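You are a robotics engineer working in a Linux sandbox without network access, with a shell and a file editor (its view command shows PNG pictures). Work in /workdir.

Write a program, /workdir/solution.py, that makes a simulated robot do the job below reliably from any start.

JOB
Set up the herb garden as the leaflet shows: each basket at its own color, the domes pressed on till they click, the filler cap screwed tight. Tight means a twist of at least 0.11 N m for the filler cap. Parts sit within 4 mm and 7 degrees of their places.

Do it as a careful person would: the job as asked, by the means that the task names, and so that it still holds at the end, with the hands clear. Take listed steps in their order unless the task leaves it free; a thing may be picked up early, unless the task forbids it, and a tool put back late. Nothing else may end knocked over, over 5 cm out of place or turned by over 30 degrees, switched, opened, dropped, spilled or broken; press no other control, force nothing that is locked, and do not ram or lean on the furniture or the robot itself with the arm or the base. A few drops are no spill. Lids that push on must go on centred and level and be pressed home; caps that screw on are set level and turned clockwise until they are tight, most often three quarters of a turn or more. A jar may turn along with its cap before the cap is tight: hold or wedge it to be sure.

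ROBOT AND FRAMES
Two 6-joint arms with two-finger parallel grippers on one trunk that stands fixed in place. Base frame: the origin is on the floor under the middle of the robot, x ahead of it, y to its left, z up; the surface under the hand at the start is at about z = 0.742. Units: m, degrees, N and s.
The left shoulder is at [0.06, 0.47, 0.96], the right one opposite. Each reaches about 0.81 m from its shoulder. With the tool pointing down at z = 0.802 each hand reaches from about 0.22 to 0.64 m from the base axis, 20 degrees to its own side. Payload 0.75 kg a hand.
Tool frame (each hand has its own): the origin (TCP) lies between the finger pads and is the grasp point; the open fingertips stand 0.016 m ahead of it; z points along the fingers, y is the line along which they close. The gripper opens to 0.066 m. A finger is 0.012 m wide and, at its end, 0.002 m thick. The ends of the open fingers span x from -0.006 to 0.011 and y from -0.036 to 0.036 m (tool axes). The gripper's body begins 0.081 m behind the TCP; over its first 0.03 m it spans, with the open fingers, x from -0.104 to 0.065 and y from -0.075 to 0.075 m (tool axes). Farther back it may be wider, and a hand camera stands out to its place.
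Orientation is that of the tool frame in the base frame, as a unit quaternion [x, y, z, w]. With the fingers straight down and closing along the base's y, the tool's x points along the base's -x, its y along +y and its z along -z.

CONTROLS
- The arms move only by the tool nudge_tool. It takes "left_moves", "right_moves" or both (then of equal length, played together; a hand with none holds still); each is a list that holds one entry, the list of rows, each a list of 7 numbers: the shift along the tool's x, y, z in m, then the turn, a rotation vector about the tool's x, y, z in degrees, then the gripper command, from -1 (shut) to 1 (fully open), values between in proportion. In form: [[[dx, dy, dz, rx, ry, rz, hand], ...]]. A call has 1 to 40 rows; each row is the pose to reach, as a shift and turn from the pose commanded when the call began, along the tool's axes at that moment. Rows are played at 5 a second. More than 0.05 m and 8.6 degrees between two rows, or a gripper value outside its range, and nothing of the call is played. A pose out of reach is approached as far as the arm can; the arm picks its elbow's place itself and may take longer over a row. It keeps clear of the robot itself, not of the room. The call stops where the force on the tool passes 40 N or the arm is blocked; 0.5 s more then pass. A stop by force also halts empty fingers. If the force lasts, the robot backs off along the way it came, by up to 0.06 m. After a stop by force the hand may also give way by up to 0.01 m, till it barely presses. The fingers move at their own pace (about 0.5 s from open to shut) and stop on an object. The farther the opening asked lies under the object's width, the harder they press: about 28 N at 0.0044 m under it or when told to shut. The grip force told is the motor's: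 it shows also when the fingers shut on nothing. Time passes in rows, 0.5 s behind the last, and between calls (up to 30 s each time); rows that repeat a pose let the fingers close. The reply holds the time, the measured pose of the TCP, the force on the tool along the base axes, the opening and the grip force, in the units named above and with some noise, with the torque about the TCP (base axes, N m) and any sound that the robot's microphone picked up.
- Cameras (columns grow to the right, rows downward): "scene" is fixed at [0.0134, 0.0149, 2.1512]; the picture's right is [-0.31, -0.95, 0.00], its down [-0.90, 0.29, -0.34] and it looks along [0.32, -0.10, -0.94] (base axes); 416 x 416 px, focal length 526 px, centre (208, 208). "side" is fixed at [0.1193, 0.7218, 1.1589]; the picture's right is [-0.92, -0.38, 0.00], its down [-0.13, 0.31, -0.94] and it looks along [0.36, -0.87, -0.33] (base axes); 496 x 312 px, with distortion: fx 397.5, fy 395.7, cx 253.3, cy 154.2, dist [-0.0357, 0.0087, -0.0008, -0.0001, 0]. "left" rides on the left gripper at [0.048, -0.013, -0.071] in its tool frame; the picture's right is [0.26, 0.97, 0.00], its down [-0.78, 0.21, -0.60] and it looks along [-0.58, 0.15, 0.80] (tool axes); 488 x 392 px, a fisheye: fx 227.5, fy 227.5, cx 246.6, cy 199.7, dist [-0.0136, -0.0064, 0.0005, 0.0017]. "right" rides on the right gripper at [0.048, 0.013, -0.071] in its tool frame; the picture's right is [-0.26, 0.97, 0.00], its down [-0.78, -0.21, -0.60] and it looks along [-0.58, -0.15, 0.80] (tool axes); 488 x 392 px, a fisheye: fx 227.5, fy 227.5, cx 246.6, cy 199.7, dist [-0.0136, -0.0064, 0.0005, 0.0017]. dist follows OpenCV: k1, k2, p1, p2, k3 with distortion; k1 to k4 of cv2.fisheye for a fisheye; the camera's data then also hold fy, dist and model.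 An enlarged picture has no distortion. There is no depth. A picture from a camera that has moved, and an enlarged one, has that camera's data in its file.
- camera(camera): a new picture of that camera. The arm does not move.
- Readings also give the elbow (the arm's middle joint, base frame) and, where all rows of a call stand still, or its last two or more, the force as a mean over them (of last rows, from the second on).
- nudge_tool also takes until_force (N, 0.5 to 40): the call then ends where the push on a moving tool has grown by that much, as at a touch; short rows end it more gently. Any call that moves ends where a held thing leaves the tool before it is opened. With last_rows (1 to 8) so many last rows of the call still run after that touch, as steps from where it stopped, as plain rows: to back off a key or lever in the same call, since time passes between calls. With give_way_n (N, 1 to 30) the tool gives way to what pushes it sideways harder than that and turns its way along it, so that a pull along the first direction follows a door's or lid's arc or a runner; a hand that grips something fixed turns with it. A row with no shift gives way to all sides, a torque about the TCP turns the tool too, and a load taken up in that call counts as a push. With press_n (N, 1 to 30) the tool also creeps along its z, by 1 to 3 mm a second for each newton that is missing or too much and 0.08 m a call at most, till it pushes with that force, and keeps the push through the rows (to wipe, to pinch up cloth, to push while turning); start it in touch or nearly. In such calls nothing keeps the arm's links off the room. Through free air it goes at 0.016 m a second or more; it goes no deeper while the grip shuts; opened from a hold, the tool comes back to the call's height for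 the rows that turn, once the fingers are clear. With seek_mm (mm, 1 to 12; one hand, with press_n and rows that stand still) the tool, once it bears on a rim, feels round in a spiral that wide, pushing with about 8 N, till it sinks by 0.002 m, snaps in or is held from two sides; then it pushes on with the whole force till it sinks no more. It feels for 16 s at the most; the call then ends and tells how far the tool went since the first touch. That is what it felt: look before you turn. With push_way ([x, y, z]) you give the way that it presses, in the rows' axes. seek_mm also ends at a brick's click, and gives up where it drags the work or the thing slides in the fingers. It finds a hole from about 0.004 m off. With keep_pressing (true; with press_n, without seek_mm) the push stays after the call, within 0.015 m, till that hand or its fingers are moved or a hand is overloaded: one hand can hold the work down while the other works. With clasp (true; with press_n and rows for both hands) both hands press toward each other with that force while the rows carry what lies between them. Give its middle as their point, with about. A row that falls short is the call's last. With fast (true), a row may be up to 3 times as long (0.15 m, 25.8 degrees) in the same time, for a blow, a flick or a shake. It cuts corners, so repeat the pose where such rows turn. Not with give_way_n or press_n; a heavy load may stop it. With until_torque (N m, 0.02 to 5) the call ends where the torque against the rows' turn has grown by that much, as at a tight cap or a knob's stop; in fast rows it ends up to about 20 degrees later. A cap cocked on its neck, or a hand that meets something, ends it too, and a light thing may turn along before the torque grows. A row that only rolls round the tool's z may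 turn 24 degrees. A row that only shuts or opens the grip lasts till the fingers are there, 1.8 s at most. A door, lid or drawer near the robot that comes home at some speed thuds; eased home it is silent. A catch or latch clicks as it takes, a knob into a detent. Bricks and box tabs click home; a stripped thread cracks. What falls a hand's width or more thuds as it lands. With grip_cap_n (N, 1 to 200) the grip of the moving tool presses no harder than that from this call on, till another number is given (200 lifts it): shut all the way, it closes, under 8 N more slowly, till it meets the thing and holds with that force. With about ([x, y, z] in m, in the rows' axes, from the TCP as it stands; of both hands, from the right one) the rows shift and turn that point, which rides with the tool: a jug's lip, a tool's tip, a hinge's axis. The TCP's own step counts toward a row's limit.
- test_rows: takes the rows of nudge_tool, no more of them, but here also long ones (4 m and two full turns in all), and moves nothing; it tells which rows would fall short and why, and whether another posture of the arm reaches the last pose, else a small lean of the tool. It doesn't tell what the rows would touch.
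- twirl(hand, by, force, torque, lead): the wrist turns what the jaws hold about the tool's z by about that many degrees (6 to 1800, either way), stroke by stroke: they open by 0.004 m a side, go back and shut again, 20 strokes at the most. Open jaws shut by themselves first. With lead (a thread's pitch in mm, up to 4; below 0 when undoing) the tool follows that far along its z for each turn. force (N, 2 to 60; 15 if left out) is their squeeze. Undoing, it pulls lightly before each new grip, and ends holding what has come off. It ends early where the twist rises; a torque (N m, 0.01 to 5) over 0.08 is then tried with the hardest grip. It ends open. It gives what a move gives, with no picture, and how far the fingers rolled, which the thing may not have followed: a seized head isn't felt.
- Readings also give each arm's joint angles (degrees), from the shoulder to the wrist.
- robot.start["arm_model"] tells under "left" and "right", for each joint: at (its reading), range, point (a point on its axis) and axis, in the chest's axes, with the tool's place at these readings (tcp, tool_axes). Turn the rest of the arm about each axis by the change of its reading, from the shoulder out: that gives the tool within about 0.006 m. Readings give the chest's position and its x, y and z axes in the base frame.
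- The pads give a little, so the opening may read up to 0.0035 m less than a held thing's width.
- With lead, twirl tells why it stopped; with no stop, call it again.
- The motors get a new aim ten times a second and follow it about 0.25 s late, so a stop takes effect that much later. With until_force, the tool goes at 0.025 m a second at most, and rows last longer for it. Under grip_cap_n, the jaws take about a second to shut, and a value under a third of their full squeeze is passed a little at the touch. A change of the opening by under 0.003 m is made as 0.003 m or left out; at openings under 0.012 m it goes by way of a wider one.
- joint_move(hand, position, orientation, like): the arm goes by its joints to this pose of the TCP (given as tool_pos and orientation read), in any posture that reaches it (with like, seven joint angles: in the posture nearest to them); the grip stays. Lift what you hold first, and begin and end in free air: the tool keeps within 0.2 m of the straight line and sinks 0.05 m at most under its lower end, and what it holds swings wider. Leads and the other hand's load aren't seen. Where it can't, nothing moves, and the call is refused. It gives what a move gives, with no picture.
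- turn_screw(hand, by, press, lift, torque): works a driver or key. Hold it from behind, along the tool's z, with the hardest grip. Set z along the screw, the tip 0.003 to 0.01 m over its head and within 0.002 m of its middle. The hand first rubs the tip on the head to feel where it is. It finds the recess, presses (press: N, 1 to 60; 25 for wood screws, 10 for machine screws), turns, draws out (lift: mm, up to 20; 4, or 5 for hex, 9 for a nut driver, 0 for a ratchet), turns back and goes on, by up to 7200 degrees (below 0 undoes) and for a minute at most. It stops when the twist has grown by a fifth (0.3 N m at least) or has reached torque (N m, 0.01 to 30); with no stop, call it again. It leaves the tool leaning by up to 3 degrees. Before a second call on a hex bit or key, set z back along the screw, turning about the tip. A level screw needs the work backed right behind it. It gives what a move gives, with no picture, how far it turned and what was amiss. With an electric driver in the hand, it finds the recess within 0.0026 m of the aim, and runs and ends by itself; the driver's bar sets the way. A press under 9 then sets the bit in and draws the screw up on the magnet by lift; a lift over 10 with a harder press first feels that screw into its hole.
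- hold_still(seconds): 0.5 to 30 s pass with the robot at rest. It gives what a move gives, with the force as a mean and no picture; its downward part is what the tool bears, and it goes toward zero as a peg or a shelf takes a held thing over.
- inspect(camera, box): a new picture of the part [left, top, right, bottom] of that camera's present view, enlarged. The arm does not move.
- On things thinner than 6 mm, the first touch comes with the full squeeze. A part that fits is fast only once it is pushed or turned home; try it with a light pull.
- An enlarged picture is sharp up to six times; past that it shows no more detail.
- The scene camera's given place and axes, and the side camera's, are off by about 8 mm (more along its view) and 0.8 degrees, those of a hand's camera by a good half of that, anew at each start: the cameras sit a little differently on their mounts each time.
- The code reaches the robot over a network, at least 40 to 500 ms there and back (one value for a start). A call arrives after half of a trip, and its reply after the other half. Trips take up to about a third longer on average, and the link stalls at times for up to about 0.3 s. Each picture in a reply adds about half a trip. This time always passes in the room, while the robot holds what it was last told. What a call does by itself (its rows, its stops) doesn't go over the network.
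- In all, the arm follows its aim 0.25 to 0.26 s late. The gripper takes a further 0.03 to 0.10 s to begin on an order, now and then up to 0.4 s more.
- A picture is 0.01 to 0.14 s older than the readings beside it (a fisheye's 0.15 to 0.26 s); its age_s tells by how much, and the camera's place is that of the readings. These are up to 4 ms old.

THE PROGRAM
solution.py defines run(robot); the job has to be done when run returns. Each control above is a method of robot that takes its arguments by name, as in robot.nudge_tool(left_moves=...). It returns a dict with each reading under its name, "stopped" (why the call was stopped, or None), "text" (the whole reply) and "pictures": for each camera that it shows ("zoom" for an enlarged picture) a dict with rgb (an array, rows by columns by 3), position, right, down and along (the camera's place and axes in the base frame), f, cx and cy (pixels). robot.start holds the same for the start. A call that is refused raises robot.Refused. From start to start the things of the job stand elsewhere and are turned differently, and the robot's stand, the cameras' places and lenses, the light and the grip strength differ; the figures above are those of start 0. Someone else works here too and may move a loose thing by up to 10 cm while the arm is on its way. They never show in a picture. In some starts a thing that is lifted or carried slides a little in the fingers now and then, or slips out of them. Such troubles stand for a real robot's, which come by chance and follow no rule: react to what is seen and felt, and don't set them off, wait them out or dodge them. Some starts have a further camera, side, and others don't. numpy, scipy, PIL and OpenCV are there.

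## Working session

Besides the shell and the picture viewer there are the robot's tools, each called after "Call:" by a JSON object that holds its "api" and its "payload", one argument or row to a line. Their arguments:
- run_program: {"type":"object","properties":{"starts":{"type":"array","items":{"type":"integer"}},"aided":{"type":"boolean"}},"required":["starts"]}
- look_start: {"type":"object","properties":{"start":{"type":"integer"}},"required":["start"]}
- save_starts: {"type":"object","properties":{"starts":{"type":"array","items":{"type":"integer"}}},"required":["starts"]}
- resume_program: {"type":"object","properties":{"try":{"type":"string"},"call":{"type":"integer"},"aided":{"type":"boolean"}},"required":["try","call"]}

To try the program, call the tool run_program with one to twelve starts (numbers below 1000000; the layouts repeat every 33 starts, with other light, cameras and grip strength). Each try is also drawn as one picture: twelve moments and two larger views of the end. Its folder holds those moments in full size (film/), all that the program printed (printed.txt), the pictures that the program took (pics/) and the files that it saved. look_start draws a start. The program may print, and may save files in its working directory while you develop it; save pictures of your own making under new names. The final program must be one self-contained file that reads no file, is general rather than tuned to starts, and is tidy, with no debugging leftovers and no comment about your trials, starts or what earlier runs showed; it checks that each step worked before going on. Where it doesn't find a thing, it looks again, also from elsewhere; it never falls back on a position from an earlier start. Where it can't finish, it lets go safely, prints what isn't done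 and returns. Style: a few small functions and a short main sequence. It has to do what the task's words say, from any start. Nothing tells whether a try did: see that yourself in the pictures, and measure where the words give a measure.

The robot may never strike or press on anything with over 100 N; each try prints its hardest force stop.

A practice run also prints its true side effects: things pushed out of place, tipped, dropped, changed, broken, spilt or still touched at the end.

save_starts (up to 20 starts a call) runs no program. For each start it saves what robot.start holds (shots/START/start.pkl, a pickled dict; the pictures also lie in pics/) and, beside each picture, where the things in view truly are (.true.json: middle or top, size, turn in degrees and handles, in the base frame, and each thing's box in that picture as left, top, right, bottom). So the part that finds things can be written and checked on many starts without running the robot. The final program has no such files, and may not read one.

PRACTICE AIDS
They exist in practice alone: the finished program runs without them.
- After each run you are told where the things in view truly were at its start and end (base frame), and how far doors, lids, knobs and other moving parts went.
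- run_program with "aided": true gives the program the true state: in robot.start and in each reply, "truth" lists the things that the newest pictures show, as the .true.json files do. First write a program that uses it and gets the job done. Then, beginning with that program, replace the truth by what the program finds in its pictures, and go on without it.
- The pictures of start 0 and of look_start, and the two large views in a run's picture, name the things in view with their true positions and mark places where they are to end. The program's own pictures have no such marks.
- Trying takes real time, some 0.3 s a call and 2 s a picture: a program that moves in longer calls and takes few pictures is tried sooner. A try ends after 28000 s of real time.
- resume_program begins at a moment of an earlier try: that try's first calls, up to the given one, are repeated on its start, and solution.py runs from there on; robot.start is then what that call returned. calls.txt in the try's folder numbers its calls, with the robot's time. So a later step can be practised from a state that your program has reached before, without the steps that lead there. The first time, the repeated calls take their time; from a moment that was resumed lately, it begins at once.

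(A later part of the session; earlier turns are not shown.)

```bash
cd /workdir && cat src/h_map.py src/i_arm.py src/j_bench.py
```

```text
# ---------------------------------------------------------------- finding things by colour

# Red and blue against green, and brightness, as logarithms against the table's colour: means, then spreads.
COLOURS = {'table': (0, 0, -0.05, 0.025, 0.022, 0.35), 'white': (0.09, 0.085, 0.1, 0.028, 0.028, 0.35),
           'grey': (0.075, 0.12, -0.15, 0.045, 0.045, 0.28), 'clear': (-0.018, 0.068, 0.1, 0.025, 0.024, 0.25),
           'dark': (-0.04, 0.16, -1.2, 0.11, 0.1, 0.35), 'brown': (0.41, -0.3, -1.2, 0.12, 0.2, 0.4),
           'green': (-1.2, -0.65, -0.6, 0.4, 0.22, 0.5), 'yellow': (0.28, -1.4, -0.2, 0.08, 0.4, 0.5),
           'blue': (-1.0, 0.45, -0.5, 0.35, 0.15, 0.5), 'purple': (0.87, 1.15, -1.5, 0.3, 0.35, 0.7),
           'orange': (0.76, -1.15, -0.6, 0.14, 0.35, 0.5), 'shade': (-0.07, -0.03, -0.8, 0.08, 0.06, 0.25)}
CELL, CORNER, CELLS = 2 * MM, np.array([0.1, -0.85]), np.array([500, 800])
BASE_PLATE = Shape(box(-200, 182, -650, 650, 790, 835))


def colours_of(rgb, table):
    """For each colour's name, the pixels that may have that colour."""
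    light = np.log(rgb + 8) - np.log(table + 8)
    values = np.stack([light[..., 0] - light[..., 1], light[..., 2] - light[..., 1], light[..., 1]], -1)
    costs = np.array([(((values - c[:3]) / c[3:]) ** 2).sum(-1) for c in np.float32(list(COLOURS.values()))])
    return {name: (cost < costs.min(0) + 3) & (cost <= costs[0]) & (cost < 14) for name, cost in zip(COLOURS, costs)}


class TableMap:
    """Pictures of one camera, thrown onto the table's plane and sorted by colour."""

    def __init__(self, views, table):
        self.table, self.eye, camera = table, apply(inv(table.T), views[0].T[:3, 3]), views[0].camera
        flat = CORNER + CELL * np.indices(CELLS).transpose(1, 2, 0)
        points = apply(table.T, np.dstack([flat, 0 * flat[..., 0]]))
        rgb, self.seen = np.zeros(points.shape, np.float32), np.zeros(CELLS, bool)
        for view in views:
            pixels = view.pixels(points)
            shown = view.shows(pixels, 1)
            rgb[shown], self.seen = view.sample(pixels)[shown], self.seen | shown
        if camera.parent:
            local = apply(inv(camera.parent.T), points[self.seen])
            self.seen[self.seen] = ~camera.fingers.hides(local, camera.local[:3, 3], 1.5 * MM)
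        self.seen &= ~self.shadow(BASE_PLATE, inv(table.T))
        rgb = cv2.GaussianBlur(rgb, (0, 0), 0.8)
        middle = self.seen & (np.abs(flat - (0.47, 0)) < (0.2, 0.45)).all(2)
        top = middle & (rgb[..., 1] >= np.percentile(rgb[middle, 1], 30))
        for _ in range(2):
            self.colours = colours_of(rgb, np.median(rgb[top] / rgb[top, 1:2], 0) * np.median(rgb[top, 1]))
            top = self.colours['table'] & middle
        self.bare = self.seen & (self.colours['table'] | self.colours['shade'])

    def top(self):
        """The part of the table's top that is in view."""
        bare = cv2.morphologyEx(np.uint8(self.seen & self.colours['table']), cv2.MORPH_OPEN, np.ones((7, 7)))
        pieces = cv2.findContours(bare, cv2.RETR_EXTERNAL, cv2.CHAIN_APPROX_SIMPLE)[0]
        least = 0.15 * max(map(cv2.contourArea, pieces))
        outline = np.vstack([piece for piece in pieces if cv2.contourArea(piece) >= least])
        return cv2.fillConvexPoly(0 * bare, cv2.convexHull(outline), 1)

    def cells(self, points):
        """Where points above the table appear in the map."""
        scale = self.eye[2] / np.maximum(self.eye[2] - points[..., 2:], 0.02)
        return (self.eye[:2] + scale * (points[..., :2] - self.eye[:2]) - CORNER) / CELL

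    def shadow(self, shape, T, low=(0, 0), size=CELLS):
        mask = np.zeros(size, np.uint8)
        for solid in shape.solids:
            corners = (self.cells(apply(T, solid.corners)) - low)[:, ::-1]
            cv2.fillConvexPoly(mask, cv2.convexHull(np.int32(8 * corners)), 1, shift=3)
        return mask > 0

    def match(self, shape, T, marks, reach):
        """How well the part's shadow fits the marks near the pose T, and the pose where it fits best."""
        cells = self.cells(apply(T, shape.corners()))
        low, size = np.int32(cells.min(0)) - 4, np.int32(np.ptp(cells, axis=0)) + 10
        inside = np.float32(self.shadow(shape, T, low, size))
        ring = cv2.dilate(inside, np.ones((7, 7))) - inside
        window = cv2.warpAffine(marks, np.float32([[1, 0, reach - low[1]], [0, 1, reach - low[0]]]),
                                tuple(size[::-1] + 2 * reach))
        scores = (cv2.matchTemplate(window, inside / inside.sum(), cv2.TM_CCORR)
                  - cv2.matchTemplate(np.maximum(window, 0), ring / ring.sum(), cv2.TM_CCORR))
        step = np.array(np.unravel_index(scores.argmax(), scores.shape)) - reach
        return scores.max(), pose(np.r_[step * CELL, 0]) @ T

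    def candidates(self, part, others, rests, region):
        """Scores and poses on the table at which the part may be, the best first."""
        free = self.seen * cv2.dilate(region, np.ones((15, 15)))
        for other in others:
            free[self.shadow(other.kind.shape, inv(self.table.T) @ other.T)] = 0
        free, own = cv2.erode(free, np.ones((3, 3))), self.colours[part.colour]
        marks = np.float32(free * np.select([own, self.bare], [1, -0.7], -0.2))
        blobs = cv2.morphologyEx(free * own, cv2.MORPH_CLOSE, np.ones((3, 3)))
        _, _, stats, middles = cv2.connectedComponentsWithStats(cv2.morphologyEx(blobs, cv2.MORPH_OPEN, np.ones((3, 3))))
        shape, found = part.kind.shape, []
        area = self.shadow(shape, pose((0.45, 0, 0)) @ rests[0]).sum()
        for stat, middle in zip(stats[1:], middles[1:]):
            if 0.25 * area < stat[4] < 10 * area:
                reach = int(max(stat[2:4]) / 3 + 4)
                for rest in rests:
                    upright = part.kind.round and abs(rest[2, 2]) > 0.9
                    tries = [self.match(shape, self.centred(shape, T @ rest, middle[::-1]), marks, reach)
                             for T in turns(1 if upright else 48)]
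                    for i, (score, T) in enumerate(tries):
                        if score >= max(0.15, tries[i - 1][0], tries[(i + 1) % len(tries)][0]):
                            found.append(self.match(shape, T, marks, reach))
        return sorted(found, key=lambda pair: -pair[0])

    def centred(self, shape, T, cell):
        for _ in range(4):
            cells = self.cells(apply(T, shape.corners()))
            T = pose(np.r_[0.9 * CELL * (cell - (cells.max(0) + cells.min(0)) / 2), 0]) @ T
        return T


# ---------------------------------------------------------------- moving an arm

PLAY, SPAN = spread(0.35, 0.1), 0.588
STIFFNESS = np.array([150, 265, 227, 80, 80, 30])
# A joint rests behind its command by so many degrees: in any case, for each N m of weight,
# for the way that it last turned, and for that way and each N m. The spreads of these follow.
LAG = np.radians([(0, 0, 0.17, 0), (-0.16, -0.12, 0.2, 0.085), (0, -0.09, 0.42, 0), (0, -0.5, 0.15, 0),
                  (0, -0.24, 0.2, 0), (0, 0, 0.2, 0)])
LAG_SPREAD = np.radians([(0.03, 0, 0.06, 0), (0.1, 0.02, 0.1, 0.02), (0.1, 0.02, 0.12, 0), (0.05, 0.1, 0.06, 0),
                         (0.05, 0.1, 0.06, 0), (0.05, 0, 0.06, 0)])


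class Arm:
    def __init__(self, link, name, belief):
        self.link, self.name, self.side = link, name, 1 if name == 'left' else -1
        self.foot = pose((0.06, 0.47 * self.side, 0.96))
        self.shoulder = Frame(belief, None, self.foot, spread(1, (0.1, 0.1, 0)))
        self.joints = Joints(belief, self.shoulder)
        self.tool = Frame(belief, self.joints, pose(), PLAY)
        self.command, self.opening, self.squeeze, self.load, self.hold = None, OPEN, 200, None, None
        self.read(link.start)
        self.mount = inv(self.foot @ chain(self.joints.read)[6]) @ View(link.start['pictures'][name], None).given
        self.camera = Camera(link, name, belief, self.tool, self.mount, spread((3, 3.5, 7), 0.25))
        self.lag, self.lag_cov = LAG.T.flatten(), np.diag(LAG_SPREAD.T.flatten() ** 2)

    def read(self, reply):
        turn = Rotation.from_quat(reply[self.name + '_orientation']).as_matrix()
        self.note(pose(reply[self.name + '_tool_pos'], turn))
        self.width, self.angles = reply[self.name + '_grip_width'], reply[self.name + '_joint angles']
        self.push, self.torque = reply[self.name + '_wrist_force'][2], -turn[:, 2] @ reply[self.name + '_torque']

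    def note(self, T):
        """Takes in the tool's pose as the motors tell it."""
        q = joints_for(inv(self.foot) @ T)
        keep = np.exp(-np.linalg.norm(q - self.joints.read) ** 2 / 0.5)
        self.tool.put(self.joints, moved(pose(), keep * twist(self.tool.local)), PLAY, keep)
        self.joints.read = q
        self.joints.shift(0)

    def shoot(self):
        view = self.camera.shoot()
        self.note(view.given @ inv(self.mount))
        self.camera.fingers = finger_shape(round(self.width / MM))
        return view

    def aim(self, T):
        """The joint readings at which the tool truly is at the pose T."""
        return joints_for(inv(self.shoulder.T @ self.joints.origin) @ T @ inv(self.tool.local)) - self.joints.zero

    def reached(self, q):
        return self.shoulder.T @ self.joints.origin @ chain(q + self.joints.zero)[6] @ self.tool.local

    def lifted(self, T, height, span):
        """The pose T lifted, and drawn in till the wrist is within the span from the shoulder."""
        wrist = apply(raised(T, height), -HAND * Z) - self.shoulder.T[:3, 3] - self.joints.origin[:3, 3]
        excess = np.hypot(*wrist[:2]) - np.sqrt(max(span ** 2 - wrist[2] ** 2, 0.01))
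        return pose(np.r_[-unit(wrist[:2]) * max(excess, 0), height]) @ T

    def ascent(self, T, height, span=SPAN):
        """Joint readings along the way up from the pose T, as far as the arm can go."""
        poses = [self.lifted(T, h, SPAN) for h in np.linspace(0, height, int(height / 0.015) + 2)]
        path = self.aim(np.array(poses + [self.lifted(T, height, span)] * (span < SPAN)))
        if not within_limits(path[0]):
            raise Trouble('it is out of reach')
        return path[np.logical_and.accumulate(within_limits(path, 3 * DEG) | (np.arange(len(path)) == 0))]

    def above(self, T, height):
        return self.reached(self.ascent(T, height)[-1])

    def reset(self):
        """Makes the commanded pose known, which all rows are reckoned from."""
        T = self.foot @ chain(self.ascent(self.tool.T, 0.015)[-1])[6]
        self.read(self.link.call('joint_move', hand=self.name, position=T[:3, 3].tolist(), like=list(self.angles),
                                 orientation=Rotation.from_matrix(T[:3, :3]).as_quat().tolist()))
        self.command = joints_for(inv(self.foot) @ T)

    def play(self, commands):
        """Sends joint commands as rows."""
        for first in range(0, len(commands), 40):
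            start, batch = inv(chain(self.command)[6]), commands[first:first + 40]
            rows = [[*twist(start @ chain(q)[6]) / (1, 1, 1, DEG, DEG, DEG), 2 * self.opening / OPEN - 1] for q in batch]
            reply = self.link.call('nudge_tool', grip_cap_n=self.squeeze, **{self.name + '_moves': [np.array(rows).tolist()]})
            self.read(reply)
            self.command = self.joints.read if reply['stopped'] else batch[-1]
            if reply['stopped']:
                raise Trouble(reply['stopped'])

    def follow(self, path, pace, push=None):
        """Moves along joint readings, leading each joint by its lag. A move that may touch something
        is given a push: the force in N with which it bears down."""
        commands, last = [self.command], self.joints.read
        lift = (self.load.kind.weight if self.load else 0) - (push or 0)
        for q in path:
            frames, way = chain(q), np.tanh((q - last) * len(path) / (0.05 * DEG))
            load = weight(frames)
            terms = np.hstack([np.diag(term) for term in (np.ones(6), load, way, way * np.abs(load))])
            lead = terms @ self.lag + lift * jacobian(frames)[2] / STIFFNESS
            commands += [last + lead, q + lead]
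            last = q
        self.play(timed(np.array(commands), pace))
        if push is None:
            self.learn(terms, np.abs(way) > 0.7, last - self.joints.read, np.linalg.norm(last - commands[0]))

    def learn(self, terms, driven, miss, stride):
        """Improves the lags from where a move through free air has ended."""
        back = np.linalg.pinv(jacobian(chain(self.joints.read)), 0.01)
        scatter = back @ spread((0.6, 0.6, 1), 0.12) @ back.T + (0.06 * DEG) ** 2 * np.eye(6)
        self.lag_cov[:6, :6] += min(0.05 + stride, 0.6) * scatter
        H = terms[driven]
        gain = self.lag_cov @ H.T @ np.linalg.inv(H @ self.lag_cov @ H.T + scatter[driven][:, driven])
        self.lag += gain @ np.clip(miss[driven], -DEG, DEG)
        self.lag_cov -= gain @ H @ self.lag_cov

    def line(self, T, push=None):
        start = self.tool.T
        step = twist(inv(start) @ T)
        count = int(max(np.linalg.norm(step[:3]) / 0.012, np.linalg.norm(step[3:]) / 0.1)) + 1
        path = self.aim(np.array([moved(start, step * (k + 1) / count) for k in range(count)]))
        if not within_limits(path).all():
            raise Trouble('it is out of reach')
        self.follow(path, 0.5, push)

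    def rise(self, height):
        path = self.ascent(self.tool.T, height)
        self.follow(path[len(path) > 1:], 0.5, push=0)

    def grip(self, opening, squeeze=200):
        self.opening, self.squeeze = min(opening, OPEN), squeeze
        self.play([self.command] * 3)


def timed(path, pace):
    """Rows along a path of joint commands that start and end gently and keep to the limits of a row."""
    poses = [chain(q)[6] for q in path]
    steps = np.array([twist(inv(a) @ b) for a, b in zip(poses, poses[1:])])
    lengths = np.max([np.linalg.norm(steps[:, :3], axis=1) / 0.042, np.linalg.norm(steps[:, 3:], axis=1) / (8 * DEG),
                      np.abs(np.diff(path, axis=0)).max(1) / (12 * DEG)], 0)
    count = int(lengths.sum() / pace) + 3
    speeds = np.minimum(np.minimum(np.arange(count) + 1, count - np.arange(count)) / 3, 1)
    marks = np.r_[np.cumsum(speeds) / speeds.sum(), 1] * lengths.sum()
    return np.column_stack([np.interp(marks, np.r_[0, np.cumsum(lengths)], joint) for joint in path.T])


# ---------------------------------------------------------------- the work place

HERBS = ('green', 'yellow', 'blue', 'purple', 'orange')


class Bench:
    """The arms, the cameras and all that is known of the things on the table."""

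    def __init__(self, robot):
        self.link, self.belief = link, belief = Link(robot), Belief()
        self.table = Frame(belief, None, pose(0.742 * Z), spread((0, 0, 8), (0.1, 0.1, 0)))
        self.scene = Camera(link, 'scene', belief, None, View(robot.start['pictures']['scene'], None).given,
                            spread((6, 6, 12), 0.6))
        self.arms = [Arm(link, name, belief) for name in ('left', 'right')]
        self.parts, self.top = [], np.zeros(CELLS, np.uint8)
        self.leaflet, self.tank = self.add('leaflet', LEAFLET, 'white'), self.add('tank', TANK, 'white')
        self.deck, self.lamp = self.add('deck', DECK, 'dark'), self.add('lamp', LAMP, 'white')
        self.post = self.add('post', POST, 'grey')
        self.baskets = {colour: self.add(colour + ' basket', BASKET, colour) for colour in HERBS}
        self.cap, self.pump = self.add('filler cap', CAP, 'blue'), self.add('pump', PUMP, 'dark')
        self.sponges = [self.add('sponge', SPONGE, 'brown') for _ in HERBS]
        self.domes = [self.add('dome', DOME, 'clear') for _ in HERBS]
        for arm in self.arms:
            view, fingers = View(robot.start['pictures'][arm.name], arm.camera), finger_shape(round(arm.width / MM))
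            self.accept(Fit(view, arm.tool, lambda T: fingers.edges, inv(arm.mount), self.doubt(view, arm.tool)))

    def add(self, name, kind, colour):
        self.parts.append(Part(self.belief, name, kind, colour))
        return self.parts[-1]

    def known(self, *but):
        return [part for part in self.parts if part.located and part not in but]

    def edges(self, view, part, T):
        """The edge points of a part that can be seen when T is its pose in the camera."""
        eye, shape = inv(T)[:3, 3], part.kind.shape
        edges = shape.seen_from(eye)
        edges = edges[view.shows(view.project(apply(T, edges[:, :3])))]
        screens = [(other.kind.shape, inv(other.T) @ view.T @ T, -0.3 * MM) for other in self.known(part)]
        screens += [(shape, pose(), -0.15 * MM), (view.camera.fingers, view.camera.local @ view.aim @ T, 0.8 * MM)]
        for screen, U, margin in screens:
            edges = edges[~screen.hides(apply(U, edges[:, :3]), apply(U, eye), margin)]
        return edges

    def doubt(self, view, frame):
        """Covariance of a frame's pose in the camera."""
        H = frame.slope_in(view.camera)
        return H @ self.belief.cov @ H.T + spread(0.3, 0.2)

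    def fit(self, view, part):
        return Fit(view, part, lambda T: self.edges(view, part, T), inv(view.T) @ part.T, self.doubt(view, part))

    def accept(self, fit, least=0.55):
        if fit.share > least:
            step = twist(inv(fit.frame.T) @ fit.view.T @ fit.T)
            trust = np.linalg.inv(np.eye(6) + fit.info @ slack(fit.T, fit.middle))
            self.belief.update(fit.frame.slope_in(fit.view.camera), trust @ fit.info, trust @ (fit.pull + fit.info @ step))
        return fit.share > least

    def observe(self, view, part):
        """Follows a part in a picture. Where its outline fits poorly, it may have slid or been knocked."""
        fit = self.fit(view, part)
        if fit.count > 25 and fit.share < 0.85:
            other = wide_fit(view, part, lambda T: self.edges(view, part, T), self.doubt(view, part) + part.jolt(), 8)
            if other.count > 25 and other.share > 0.7 and other.merit > fit.merit + 0.03:
                part.loosen(part.jolt())
                fit = other
        jump = np.linalg.norm(apply(view.T @ fit.T, fit.middle) - apply(part.T, fit.middle))
        return self.accept(fit, min(0.55 + 0.05 * jump / MM, 0.72)) and fit.count >= 20

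    def orient(self, view):
        """Finds a hand camera's pose from all known parts at once, while its arm's errors are unknown."""
        def edges_at(T):
            return np.vstack([turned(U, self.edges(view, part, T @ U)) for part, U in layout])
        layout = [(part, inv(self.tank.T) @ part.T) for part in self.known(self.leaflet)]
        cov = self.belief.cov.copy()
        found = self.accept(wide_fit(view, self.tank, edges_at, self.doubt(view, self.tank), 50), 0.6)
        self.belief.cov += 0.03 * (cov - self.belief.cov)
        return found

    def find(self, views, parts):
        """Looks for these parts all over the table, as far as the pictures of one camera show it."""
        chart = TableMap(views, self.table)
        self.top |= chart.top()
        fits = []
        for part in parts:
            best, least = None, 0.9
            for score, T in chart.candidates(part, self.known(part), part.kind.rests[:1], self.top)[:4]:
                part.attach(self.table, (4, 4, 0.1), (0.1, 0.1, 5), self.table.T @ T)
                fit = self.fit(max(views, key=lambda view: view.margin(apply(part.T, part.kind.shape.corners()))), part)
                if fit.share > 0.5 and score + fit.share > least:
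                    best, least = (T, fit), score + fit.share
            part.put(None, pose(), spread(0, 0))
            if best:
                part.attach(self.table, (100, 100, 0.1), (0.1, 0.1, 20), self.table.T @ best[0])
                fits.append(best[1])
        for fit in fits:
            self.accept(fit, 0)

    def survey(self, parts):
        """Looks for these parts with the scene camera."""
        whole = self.scene.shoot()
        ground = whole.pixels([(x, y, 0.74) for x in np.linspace(0.25, 0.7, 5) for y in np.linspace(-0.6, 0.45, 10)])
        middles = np.unique(np.clip(np.round(4 * ground / whole.size), 1, 3), axis=0) * whole.size / 4
        self.find([self.scene.zoom(middle, whole.size[0] / 4) for middle in middles], parts)

    def room(self, points, things):
        """How far points are from the table, the robot's base plate and these shapes at their poses."""
        gaps = np.minimum(points[..., 2] - self.table.T[2, 3], BASE_PLATE.distance(points) - 0.01)
        low, high = points.reshape(-1, 3).min(0) - 0.03, points.reshape(-1, 3).max(0) + 0.03
        for shape, T in things:
            corners = apply(T, shape.corners())
            if (corners.max(0) > low).all() and (corners.min(0) < high).all():
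                gaps = np.minimum(gaps, shape.distance(apply(inv(T), points)))
        return gaps

    def things(self, *but):
        return [(part.kind.shape, part.T) for part in self.known(*but) if part.parent not in but]

    def hand_room(self, tools, width, things):
        """Room around the gripper at these poses; more is asked for the farther from the fingertips."""
        dots = gripper_dots(width)
        return (self.room(spread_out(tools, dots), things) - 0.04 * (TIP[2] - dots[:, 2])).min(-1)


def slack(T, middle):
    """What a single picture cannot tell of a part whose pose in the camera is T, about the middle of what it shows."""
    sight = apply(T, middle)
    far, A = np.linalg.norm(sight), carry(pose(middle, T[:3, :3].T @ rot(cross(Z, unit(sight)))))
    return A @ spread((0.1 + 0.4 * far, 0.1 + 0.4 * far, 2 * far + 6 * far ** 2), (1.2 * far, 1.2 * far, 0.2 * far)) @ A.T


def turned(T, edges):
    return np.column_stack([apply(T, edges[:, :3]), edges[:, 3:6] @ T[:3, :3].T, edges[:, 6:9] @ T[:3, :3].T, edges[:, 9]])


def spread_out(poses, points):
    return points @ poses[..., :3, :3].swapaxes(-1, -2) + poses[..., None, :3, 3]
```

```bash
cd /workdir && cat src/k_plan.py src/l_look.py src/m_handle.py
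```

```text
# ---------------------------------------------------------------- choosing grips and ways

def strain(arm, tools):
    """How awkward these tool poses are for the arm; infinite where it cannot work there."""
    waist, shoulder, elbow, forearm, wrist, roll = np.moveaxis(arm.aim(tools), -1, 0) / DEG
    able = ((np.abs(waist) < 120) & (shoulder < 66) & (elbow > 33) & (elbow < 165) & (np.abs(forearm) < 140)
            & (wrist > 18) & (wrist < 120) & (np.abs(roll) < 163))
    cost = ((np.maximum(60 - elbow, 0) / 12) ** 2 + (np.maximum(40 - wrist, 0) / 15) ** 2
            + (forearm / 100) ** 2 + (roll / 200) ** 2)
    return np.where(able, cost, np.inf)


def hold_costs(bench, tools, rise):
    """Cost for each arm of working at these tool poses and of rising from them."""
    tilt = np.arccos(np.clip(-tools[..., 2, 2], -1, 1)) / DEG
    sight = np.arccos(np.clip(-tools[..., 2, :3] @ (-0.58, 0, 0.8), -1, 1)) / DEG
    cost = 6 * np.tanh((tilt / 50) ** 2) + (np.maximum(sight - 65, 0) / 12) ** 2
    return np.array([cost + (strain(arm, tools) + strain(arm, raised(tools, rise))) / 2 for arm in bench.arms])


def options(bench, part, T, rise, grips=None):
    """Tool poses, by grip and turn, for the part at the pose T, and their costs for each arm."""
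    grips = grips or part.kind.grips
    tools = T @ part.kind.alike @ np.array([grip.T for grip in grips])[:, None]
    costs, things = hold_costs(bench, tools, rise), bench.things(part)
    for i, grip in enumerate(grips):
        able = np.isfinite(costs[:, i]).any(0)
        if able.any():
            room = bench.hand_room(tools[i, able], grip.width + SPARE, things)
            costs[:, i, able] += np.where(room > 0, 4 * np.exp(-np.abs(room) / (3 * MM)), np.inf)
            costs[:, i] += grip.cost + part.failed.count(grip)
    return tools, costs


def cheapest(costs):
    return np.unravel_index(costs.argmin(), costs.shape)


def stopovers(bench, part):
    """Poses on free places of the table where the part could be put down for a new grip."""
    inside = cv2.erode(bench.top, np.ones((21, 21)))
    poses = [T @ part.kind.rests[0] for T in turns(1 if part.kind.round else 16)]
    places = np.array([pose((x, y, 0)) for x in np.arange(0.24, 0.6, 0.025) for y in np.arange(-0.5, 0.45, 0.025)])
    poses = (places[:, None] @ poses).reshape(-1, 4, 4)
    cells = np.int32((spread_out(poses, 0.6 * part.kind.shape.corners())[..., :2] - CORNER) / CELL)
    return bench.table.T @ poses[inside[cells[..., 0], cells[..., 1]].all(1)]


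def plan(bench, part, goal):
    """Arm, grip and the tool's pose on the part for taking it, and a stopover if that grip cannot bring it to its goal."""
    tools, taking = options(bench, part, part.T, 0.03)
    leaving = options(bench, part, goal, part.kind.depth + 0.01)[1].min(2)
    costs, stop = taking + leaving[..., None], None
    if costs.min() > 9:
        poses = stopovers(bench, part)
        holds = part.kind.alike[::3 if part.kind.round else 1] @ np.array([grip.T for grip in part.kind.grips])[:, None]
        between = np.array([hold_costs(bench, poses[:, None] @ hold, 0.03).min(2) for hold in holds]).transpose(2, 1, 0)
        rough = (taking.min(2) + between).min((1, 2)) + (between + leaving).min((1, 2))
        free = (poses[i] for i in np.argsort(rough) if rough[i] + 5 < costs.min() and has_room(bench, part, poses[i]))
        for T in islice(free, 12):
            between = options(bench, part, T, 0.03)[1].min(2)
            total = taking + between[..., None] + (between + leaving).min() + 5
            if total.min() < costs.min():
                costs, stop = total, T
    if np.isinf(costs.min()):
        raise Trouble('no grip reaches both the part and its place')
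    arm, grip, turn = cheapest(costs)
    return bench.arms[arm], part.kind.grips[grip], inv(part.T) @ tools[grip, turn], stop


def free_place(bench, arm):
    """A pose on the table at which the arm can put down what it holds."""
    part, index = arm.load, bench.arms.index(arm)
    poses = stopovers(bench, part)
    costs = hold_costs(bench, poses[:, None] @ part.kind.alike @ arm.hold.T, 0.03)[index].min(1)
    for T in poses[np.argsort(costs)[:np.isfinite(costs).sum()]]:
        if has_room(bench, part, T) and np.isfinite(options(bench, part, T, 0.03, [arm.hold])[1][index].min()):
            return T
    raise Trouble('there is no place to put it down')


def has_room(bench, part, T):
    shape = part.kind.shape
    return all(min(other.distance(apply(inv(U) @ T, shape.dots)).min(), shape.distance(apply(inv(T) @ U, other.dots)).min())
               > 0.015 for other, U in bench.things(part) + [(BASE_PLATE, pose(-0.05 * Z))])


def way_room(bench, arm, path):
    tools, things = np.array([arm.reached(q) for q in path]), bench.things(arm.load)
    room = bench.hand_room(tools, max(arm.width, arm.opening), things)
    if arm.load:
        room = np.minimum(room, bench.room(spread_out(tools @ arm.load.local, arm.load.kind.shape.dots), things).min(1))
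    return room


def travel(bench, arm, goal):
    """Takes the tool through free air to a pose: up, across and down."""
    start, best = arm.tool.T, (np.inf, None)
    for height, span in product((0, 0.03, 0.06, 0.1, 0.15, 0.2), (0.588, 0.5, 0.42)):
        up, down = [arm.ascent(T, max(start[2, 3], goal[2, 3]) + height - T[2, 3], span) for T in (start, goal)]
        across = np.linspace(up[-1], down[-1], int(np.abs(up[-1] - down[-1]).max() / (4 * DEG)) + 2)
        path = np.vstack([up, across, down[::-1]])
        path = path[1:][np.abs(np.diff(path, axis=0)).max(1) > 1e-6]
        if len(path) == 0:
            return
        room, places = way_room(bench, arm, np.vstack([up[0], path])), np.array([arm.reached(q) for q in path])
        ends = [gap + 0.3 * np.linalg.norm((places - T)[:, :2, 3], axis=1) - MM
                for gap, T in ((min(room[0], 0), start), (room[-1], goal))]
        lack = (np.minimum(np.min(ends, 0), 0.022) - room[1:]).max()
        best = min(best, (lack, path), key=lambda pair: pair[0])
        if lack < 0:
            break
    if best[0] > 0.015:
        raise Trouble('there is no free way')
    arm.follow(best[1], 1)


def park(bench, arm):
    home = pose((0.21, 0.58 * arm.side, 1.08), Z * 0.6 * arm.side) @ pose(turn=Y * np.pi)
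    if np.linalg.norm((arm.tool.T - home)[:3, 3]) > 0.03:
        travel(bench, arm, home)


def call_up(bench, arm):
    """Clears the way for this arm."""
    for other in bench.arms:
        if other is not arm:
            park(bench, other)


# ---------------------------------------------------------------- looking around

def viewpoint(arm, target, heading, tilt, distance):
    """A tool pose that has the target before the fingers; the heading counts from the way out from the shoulder."""
    out = target - arm.foot[:3, 3]
    T = pose(target, Z * (np.arctan2(out[1], out[0]) + heading * DEG)) @ pose(turn=Y * (180 - tilt) * DEG)
    return arm.above(T @ pose(distance * np.array([0.2, 0, -1])), 0, 0.56)


def calibrate(bench, arm):
    """Learns the arm's errors from views of the parts in several postures."""
    tank = bench.tank.T[:3, 3]
    near = np.array([0.38, 0.3 * arm.side, tank[2]])
    oriented = False
    for target, heading, tilt, distance in ((tank, 0, 0, 0.24), (near, 0, 0, 0.2), (near, 70 * arm.side, -15, 0.16),
                                            (tank, 50 * arm.side, 20, 0.2), (tank, -30 * arm.side, 25, 0.18)):
        travel(bench, arm, viewpoint(arm, target, heading, tilt, distance))
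        view = arm.shoot()
        oriented = oriented or bench.orient(view)
        if oriented:
            for part in bench.known():
                if np.linalg.norm((part.T - view.T)[:3, 3]) < 0.42:
                    bench.observe(view, part)
    if not oriented:
        raise Trouble(f'the {arm.name} camera does not show the parts')
    park(bench, arm)


def search_table(bench, parts):
    """Finds these parts anew: from above, and where that fails with the hands' cameras."""
    call_up(bench, None)
    for part in parts:
        part.parent = None
    bench.survey(parts)
    for arm in bench.arms[::-1]:
        for x, y in ((0.3, 0.58), (0.55, 0.55), (0.6, 0.25), (0.45, 0.05), (0.24, 0.15), (0.26, 0.35)):
            missing = [part for part in parts if not part.parent]
            if missing and not arm.load:
                travel(bench, arm, viewpoint(arm, np.array([x, y * arm.side, bench.table.T[2, 3]]), 0, -10, 0.24))
                bench.find([arm.shoot()], missing)
        park(bench, arm)


def look_around(bench):
    for arm in bench.arms:
        arm.reset()
        arm.line(arm.above(arm.tool.T, max(1.03 - arm.tool.T[2, 3], 0.01)))
    call_up(bench, None)
    bench.survey(bench.parts)
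    for arm in bench.arms:
        calibrate(bench, arm)
    missing = [part for part in bench.parts if not part.parent]
    if missing:
        search_table(bench, missing)


# ---------------------------------------------------------------- taking and placing

class Seat:
    """Where a part belongs: a place on a holder. The part is let go so far above it, in mm."""

    def __init__(self, holder, place, above=0):
        self.holder, self.local, self.above = holder, pose(np.array(place) * MM), above * MM

    @property
    def T(self):
        return self.holder.T @ self.local

    def misfit(self, part):
        """How far the part's feet are beside and above their places, and the part's tilt."""
        T = inv(self.T) @ part.T
        gaps = apply(T, part.kind.feet) - part.kind.feet
        return np.hypot(*gaps.T[:2]).max(), gaps[:, 2].max(), np.arccos(min(T[2, 2], 1))

    def holds(self, part):
        beside, above, tilt = self.misfit(part)
        return part.parent is self.holder and beside < 3.5 * MM and above < 2.5 * MM + min(self.above, 2 * MM) and tilt < 6 * DEG


def look(bench, arm, *parts):
    """Takes a picture with the hand's camera; returns those of the parts that it finds there."""
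    view = arm.shoot()
    return [part for part in parts if bench.observe(view, part)]


def garden(bench):
    """The tank and all that is built on it."""
    parts = [bench.tank]
    for holder in parts:
        parts += [part for part in bench.parts if part.parent is holder]
    return parts


def reach_for(bench, arm, part, hold, width):
    """Brings the open fingers to both sides of a part."""
    call_up(bench, arm)
    arm.opening = min(width + 3 * SPARE, OPEN)
    travel(bench, arm, arm.above(part.T @ hold, 0.05))
    if not look(bench, arm, part):
        raise Trouble('it is not where it was')
    arm.opening = min(width + SPARE, OPEN)
    arm.line(raised(part.T @ hold, 0.025))
    for _ in range(3):
        arm.line(part.T @ hold, push=0)
        if not look(bench, arm, part):
            break
        if (np.abs(apply(inv(arm.tool.T) @ part.T @ hold, TIP) - TIP) < 1.8 * MM).all():
            return
    if np.linalg.norm(apply(inv(arm.tool.T) @ part.T @ hold, TIP) - TIP) > 3.5 * MM or not look(bench, arm, part):
        raise Trouble('it is not between the fingers')


def take(bench, arm, part, grip, hold):
    part.slide(1.5, 1)
    reach_for(bench, arm, part, hold, grip.width)
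    arm.grip(0, part.kind.squeeze)
    if abs(arm.width - grip.width) > 7 * MM:
        raise Trouble('the fingers did not close on it')
    arm.load = part
    part.attach(arm.tool, 1.5, 3)
    arm.rise(0.04)
    watch(bench, arm)


def watch(bench, arm):
    """Looks at the garden and at the part in the hand, which may have slid; returns what is seen."""
    arm.load.loosen(arm.load.jolt() / 50)
    bench.tank.slide(0.3, 0.1)
    seen = look(bench, arm, arm.load, *garden(bench))
    if arm.width < 6 * MM:
        raise Trouble('it slipped out of the hand')
    return seen


def lower(bench, arm, seat, height, push=None):
    arm.line(raised(seat.T, height) @ inv(arm.load.local), push)
    watch(bench, arm)
    return seat.misfit(arm.load)


def bring(bench, arm, grip, seat):
    """Carries the part over its seat, turned the way that suits the arm best."""
    part = arm.load
    costs = options(bench, part, seat.T, part.kind.depth + 0.01, [grip])[1][bench.arms.index(arm), 0]
    nominal = inv(part.kind.alike[costs.argmin()] @ grip.T)
    part.attach(arm.tool, 1, 1.5, arm.tool.T @ max(part.local @ part.kind.alike, key=lambda T: (T * nominal).sum()))
    travel(bench, arm, arm.above(seat.T @ inv(part.local), part.kind.depth + 0.025))
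    seen = watch(bench, arm)
    if part not in seen:
        raise Trouble('it does not show in the hand')
    if len(seen) < 2:
        raise Trouble('its place does not show')


def insert(bench, arm, seat):
    """Lines the part up just over its seat, tries whether it goes in, and lowers it home."""
    depth, play = arm.load.kind.depth, arm.load.kind.play
    for _ in range(8):
        for _ in range(3):
            if lower(bench, arm, seat, depth + 4 * MM)[0] < play:
                break
        if lower(bench, arm, seat, max(depth - 6 * MM, -MM), 0)[1] < max(depth - 3 * MM, 1.5 * MM):
            break
    else:
        raise Trouble('it does not go in')
    for push in range(6):
        above = seat.misfit(arm.load)[1]
        if above < seat.above + 2 * MM:
            return
        lower(bench, arm, seat, max(above - 25 * play, seat.above), push)


def release(bench, arm, holder, fall=0):
    """Lets go, draws the hand back and tells whether the part is seen where it was put."""
    part, arm.load = arm.load, None
    part.attach(holder, (1.5, 1.5, 3), 3, raised(part.T, -fall))
    arm.grip(arm.width + SPARE)
    arm.rise(0.04)
    return part in look(bench, arm, *dict.fromkeys(garden(bench) + [part]))


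def set_down(bench, arm, T):
    part = arm.load
    costs = hold_costs(bench, T @ part.kind.alike @ inv(part.local), 0.03)[bench.arms.index(arm)]
    T = T @ part.kind.alike[costs.argmin()]
    travel(bench, arm, arm.above(T @ inv(part.local), 0.025))
    watch(bench, arm)
    arm.line(raised(T, -MM) @ inv(part.local), push=0)
    release(bench, arm, bench.table)


def recover(bench, part, seat):
    """Frees the hands and finds the part again."""
    for arm in bench.arms:
        if arm.tool.T[2, 3] < 1.03:
            arm.load = None
            arm.grip(arm.width + SPARE)
            arm.rise(0.05)
    search_table(bench, [part])


def place(bench, part, seat):
    """Brings a part to its seat, by way of the table where one grip will not do."""
    for _ in range(5):
        try:
            if not part.parent or seat.holds(part):
                break
            arm, grip, hold, stopover = plan(bench, part, seat.T)
            take(bench, arm, part, grip, hold)
            if stopover is not None:
                set_down(bench, arm, stopover)
                continue
            bring(bench, arm, grip, seat)
            insert(bench, arm, seat)
            if not release(bench, arm, seat.holder, seat.above):
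                raise Trouble('it does not show in its place')
        except Trouble as trouble:
            print(f'{part.name}: {trouble}')
            recover(bench, part, seat)
    return seat.holds(part)
```

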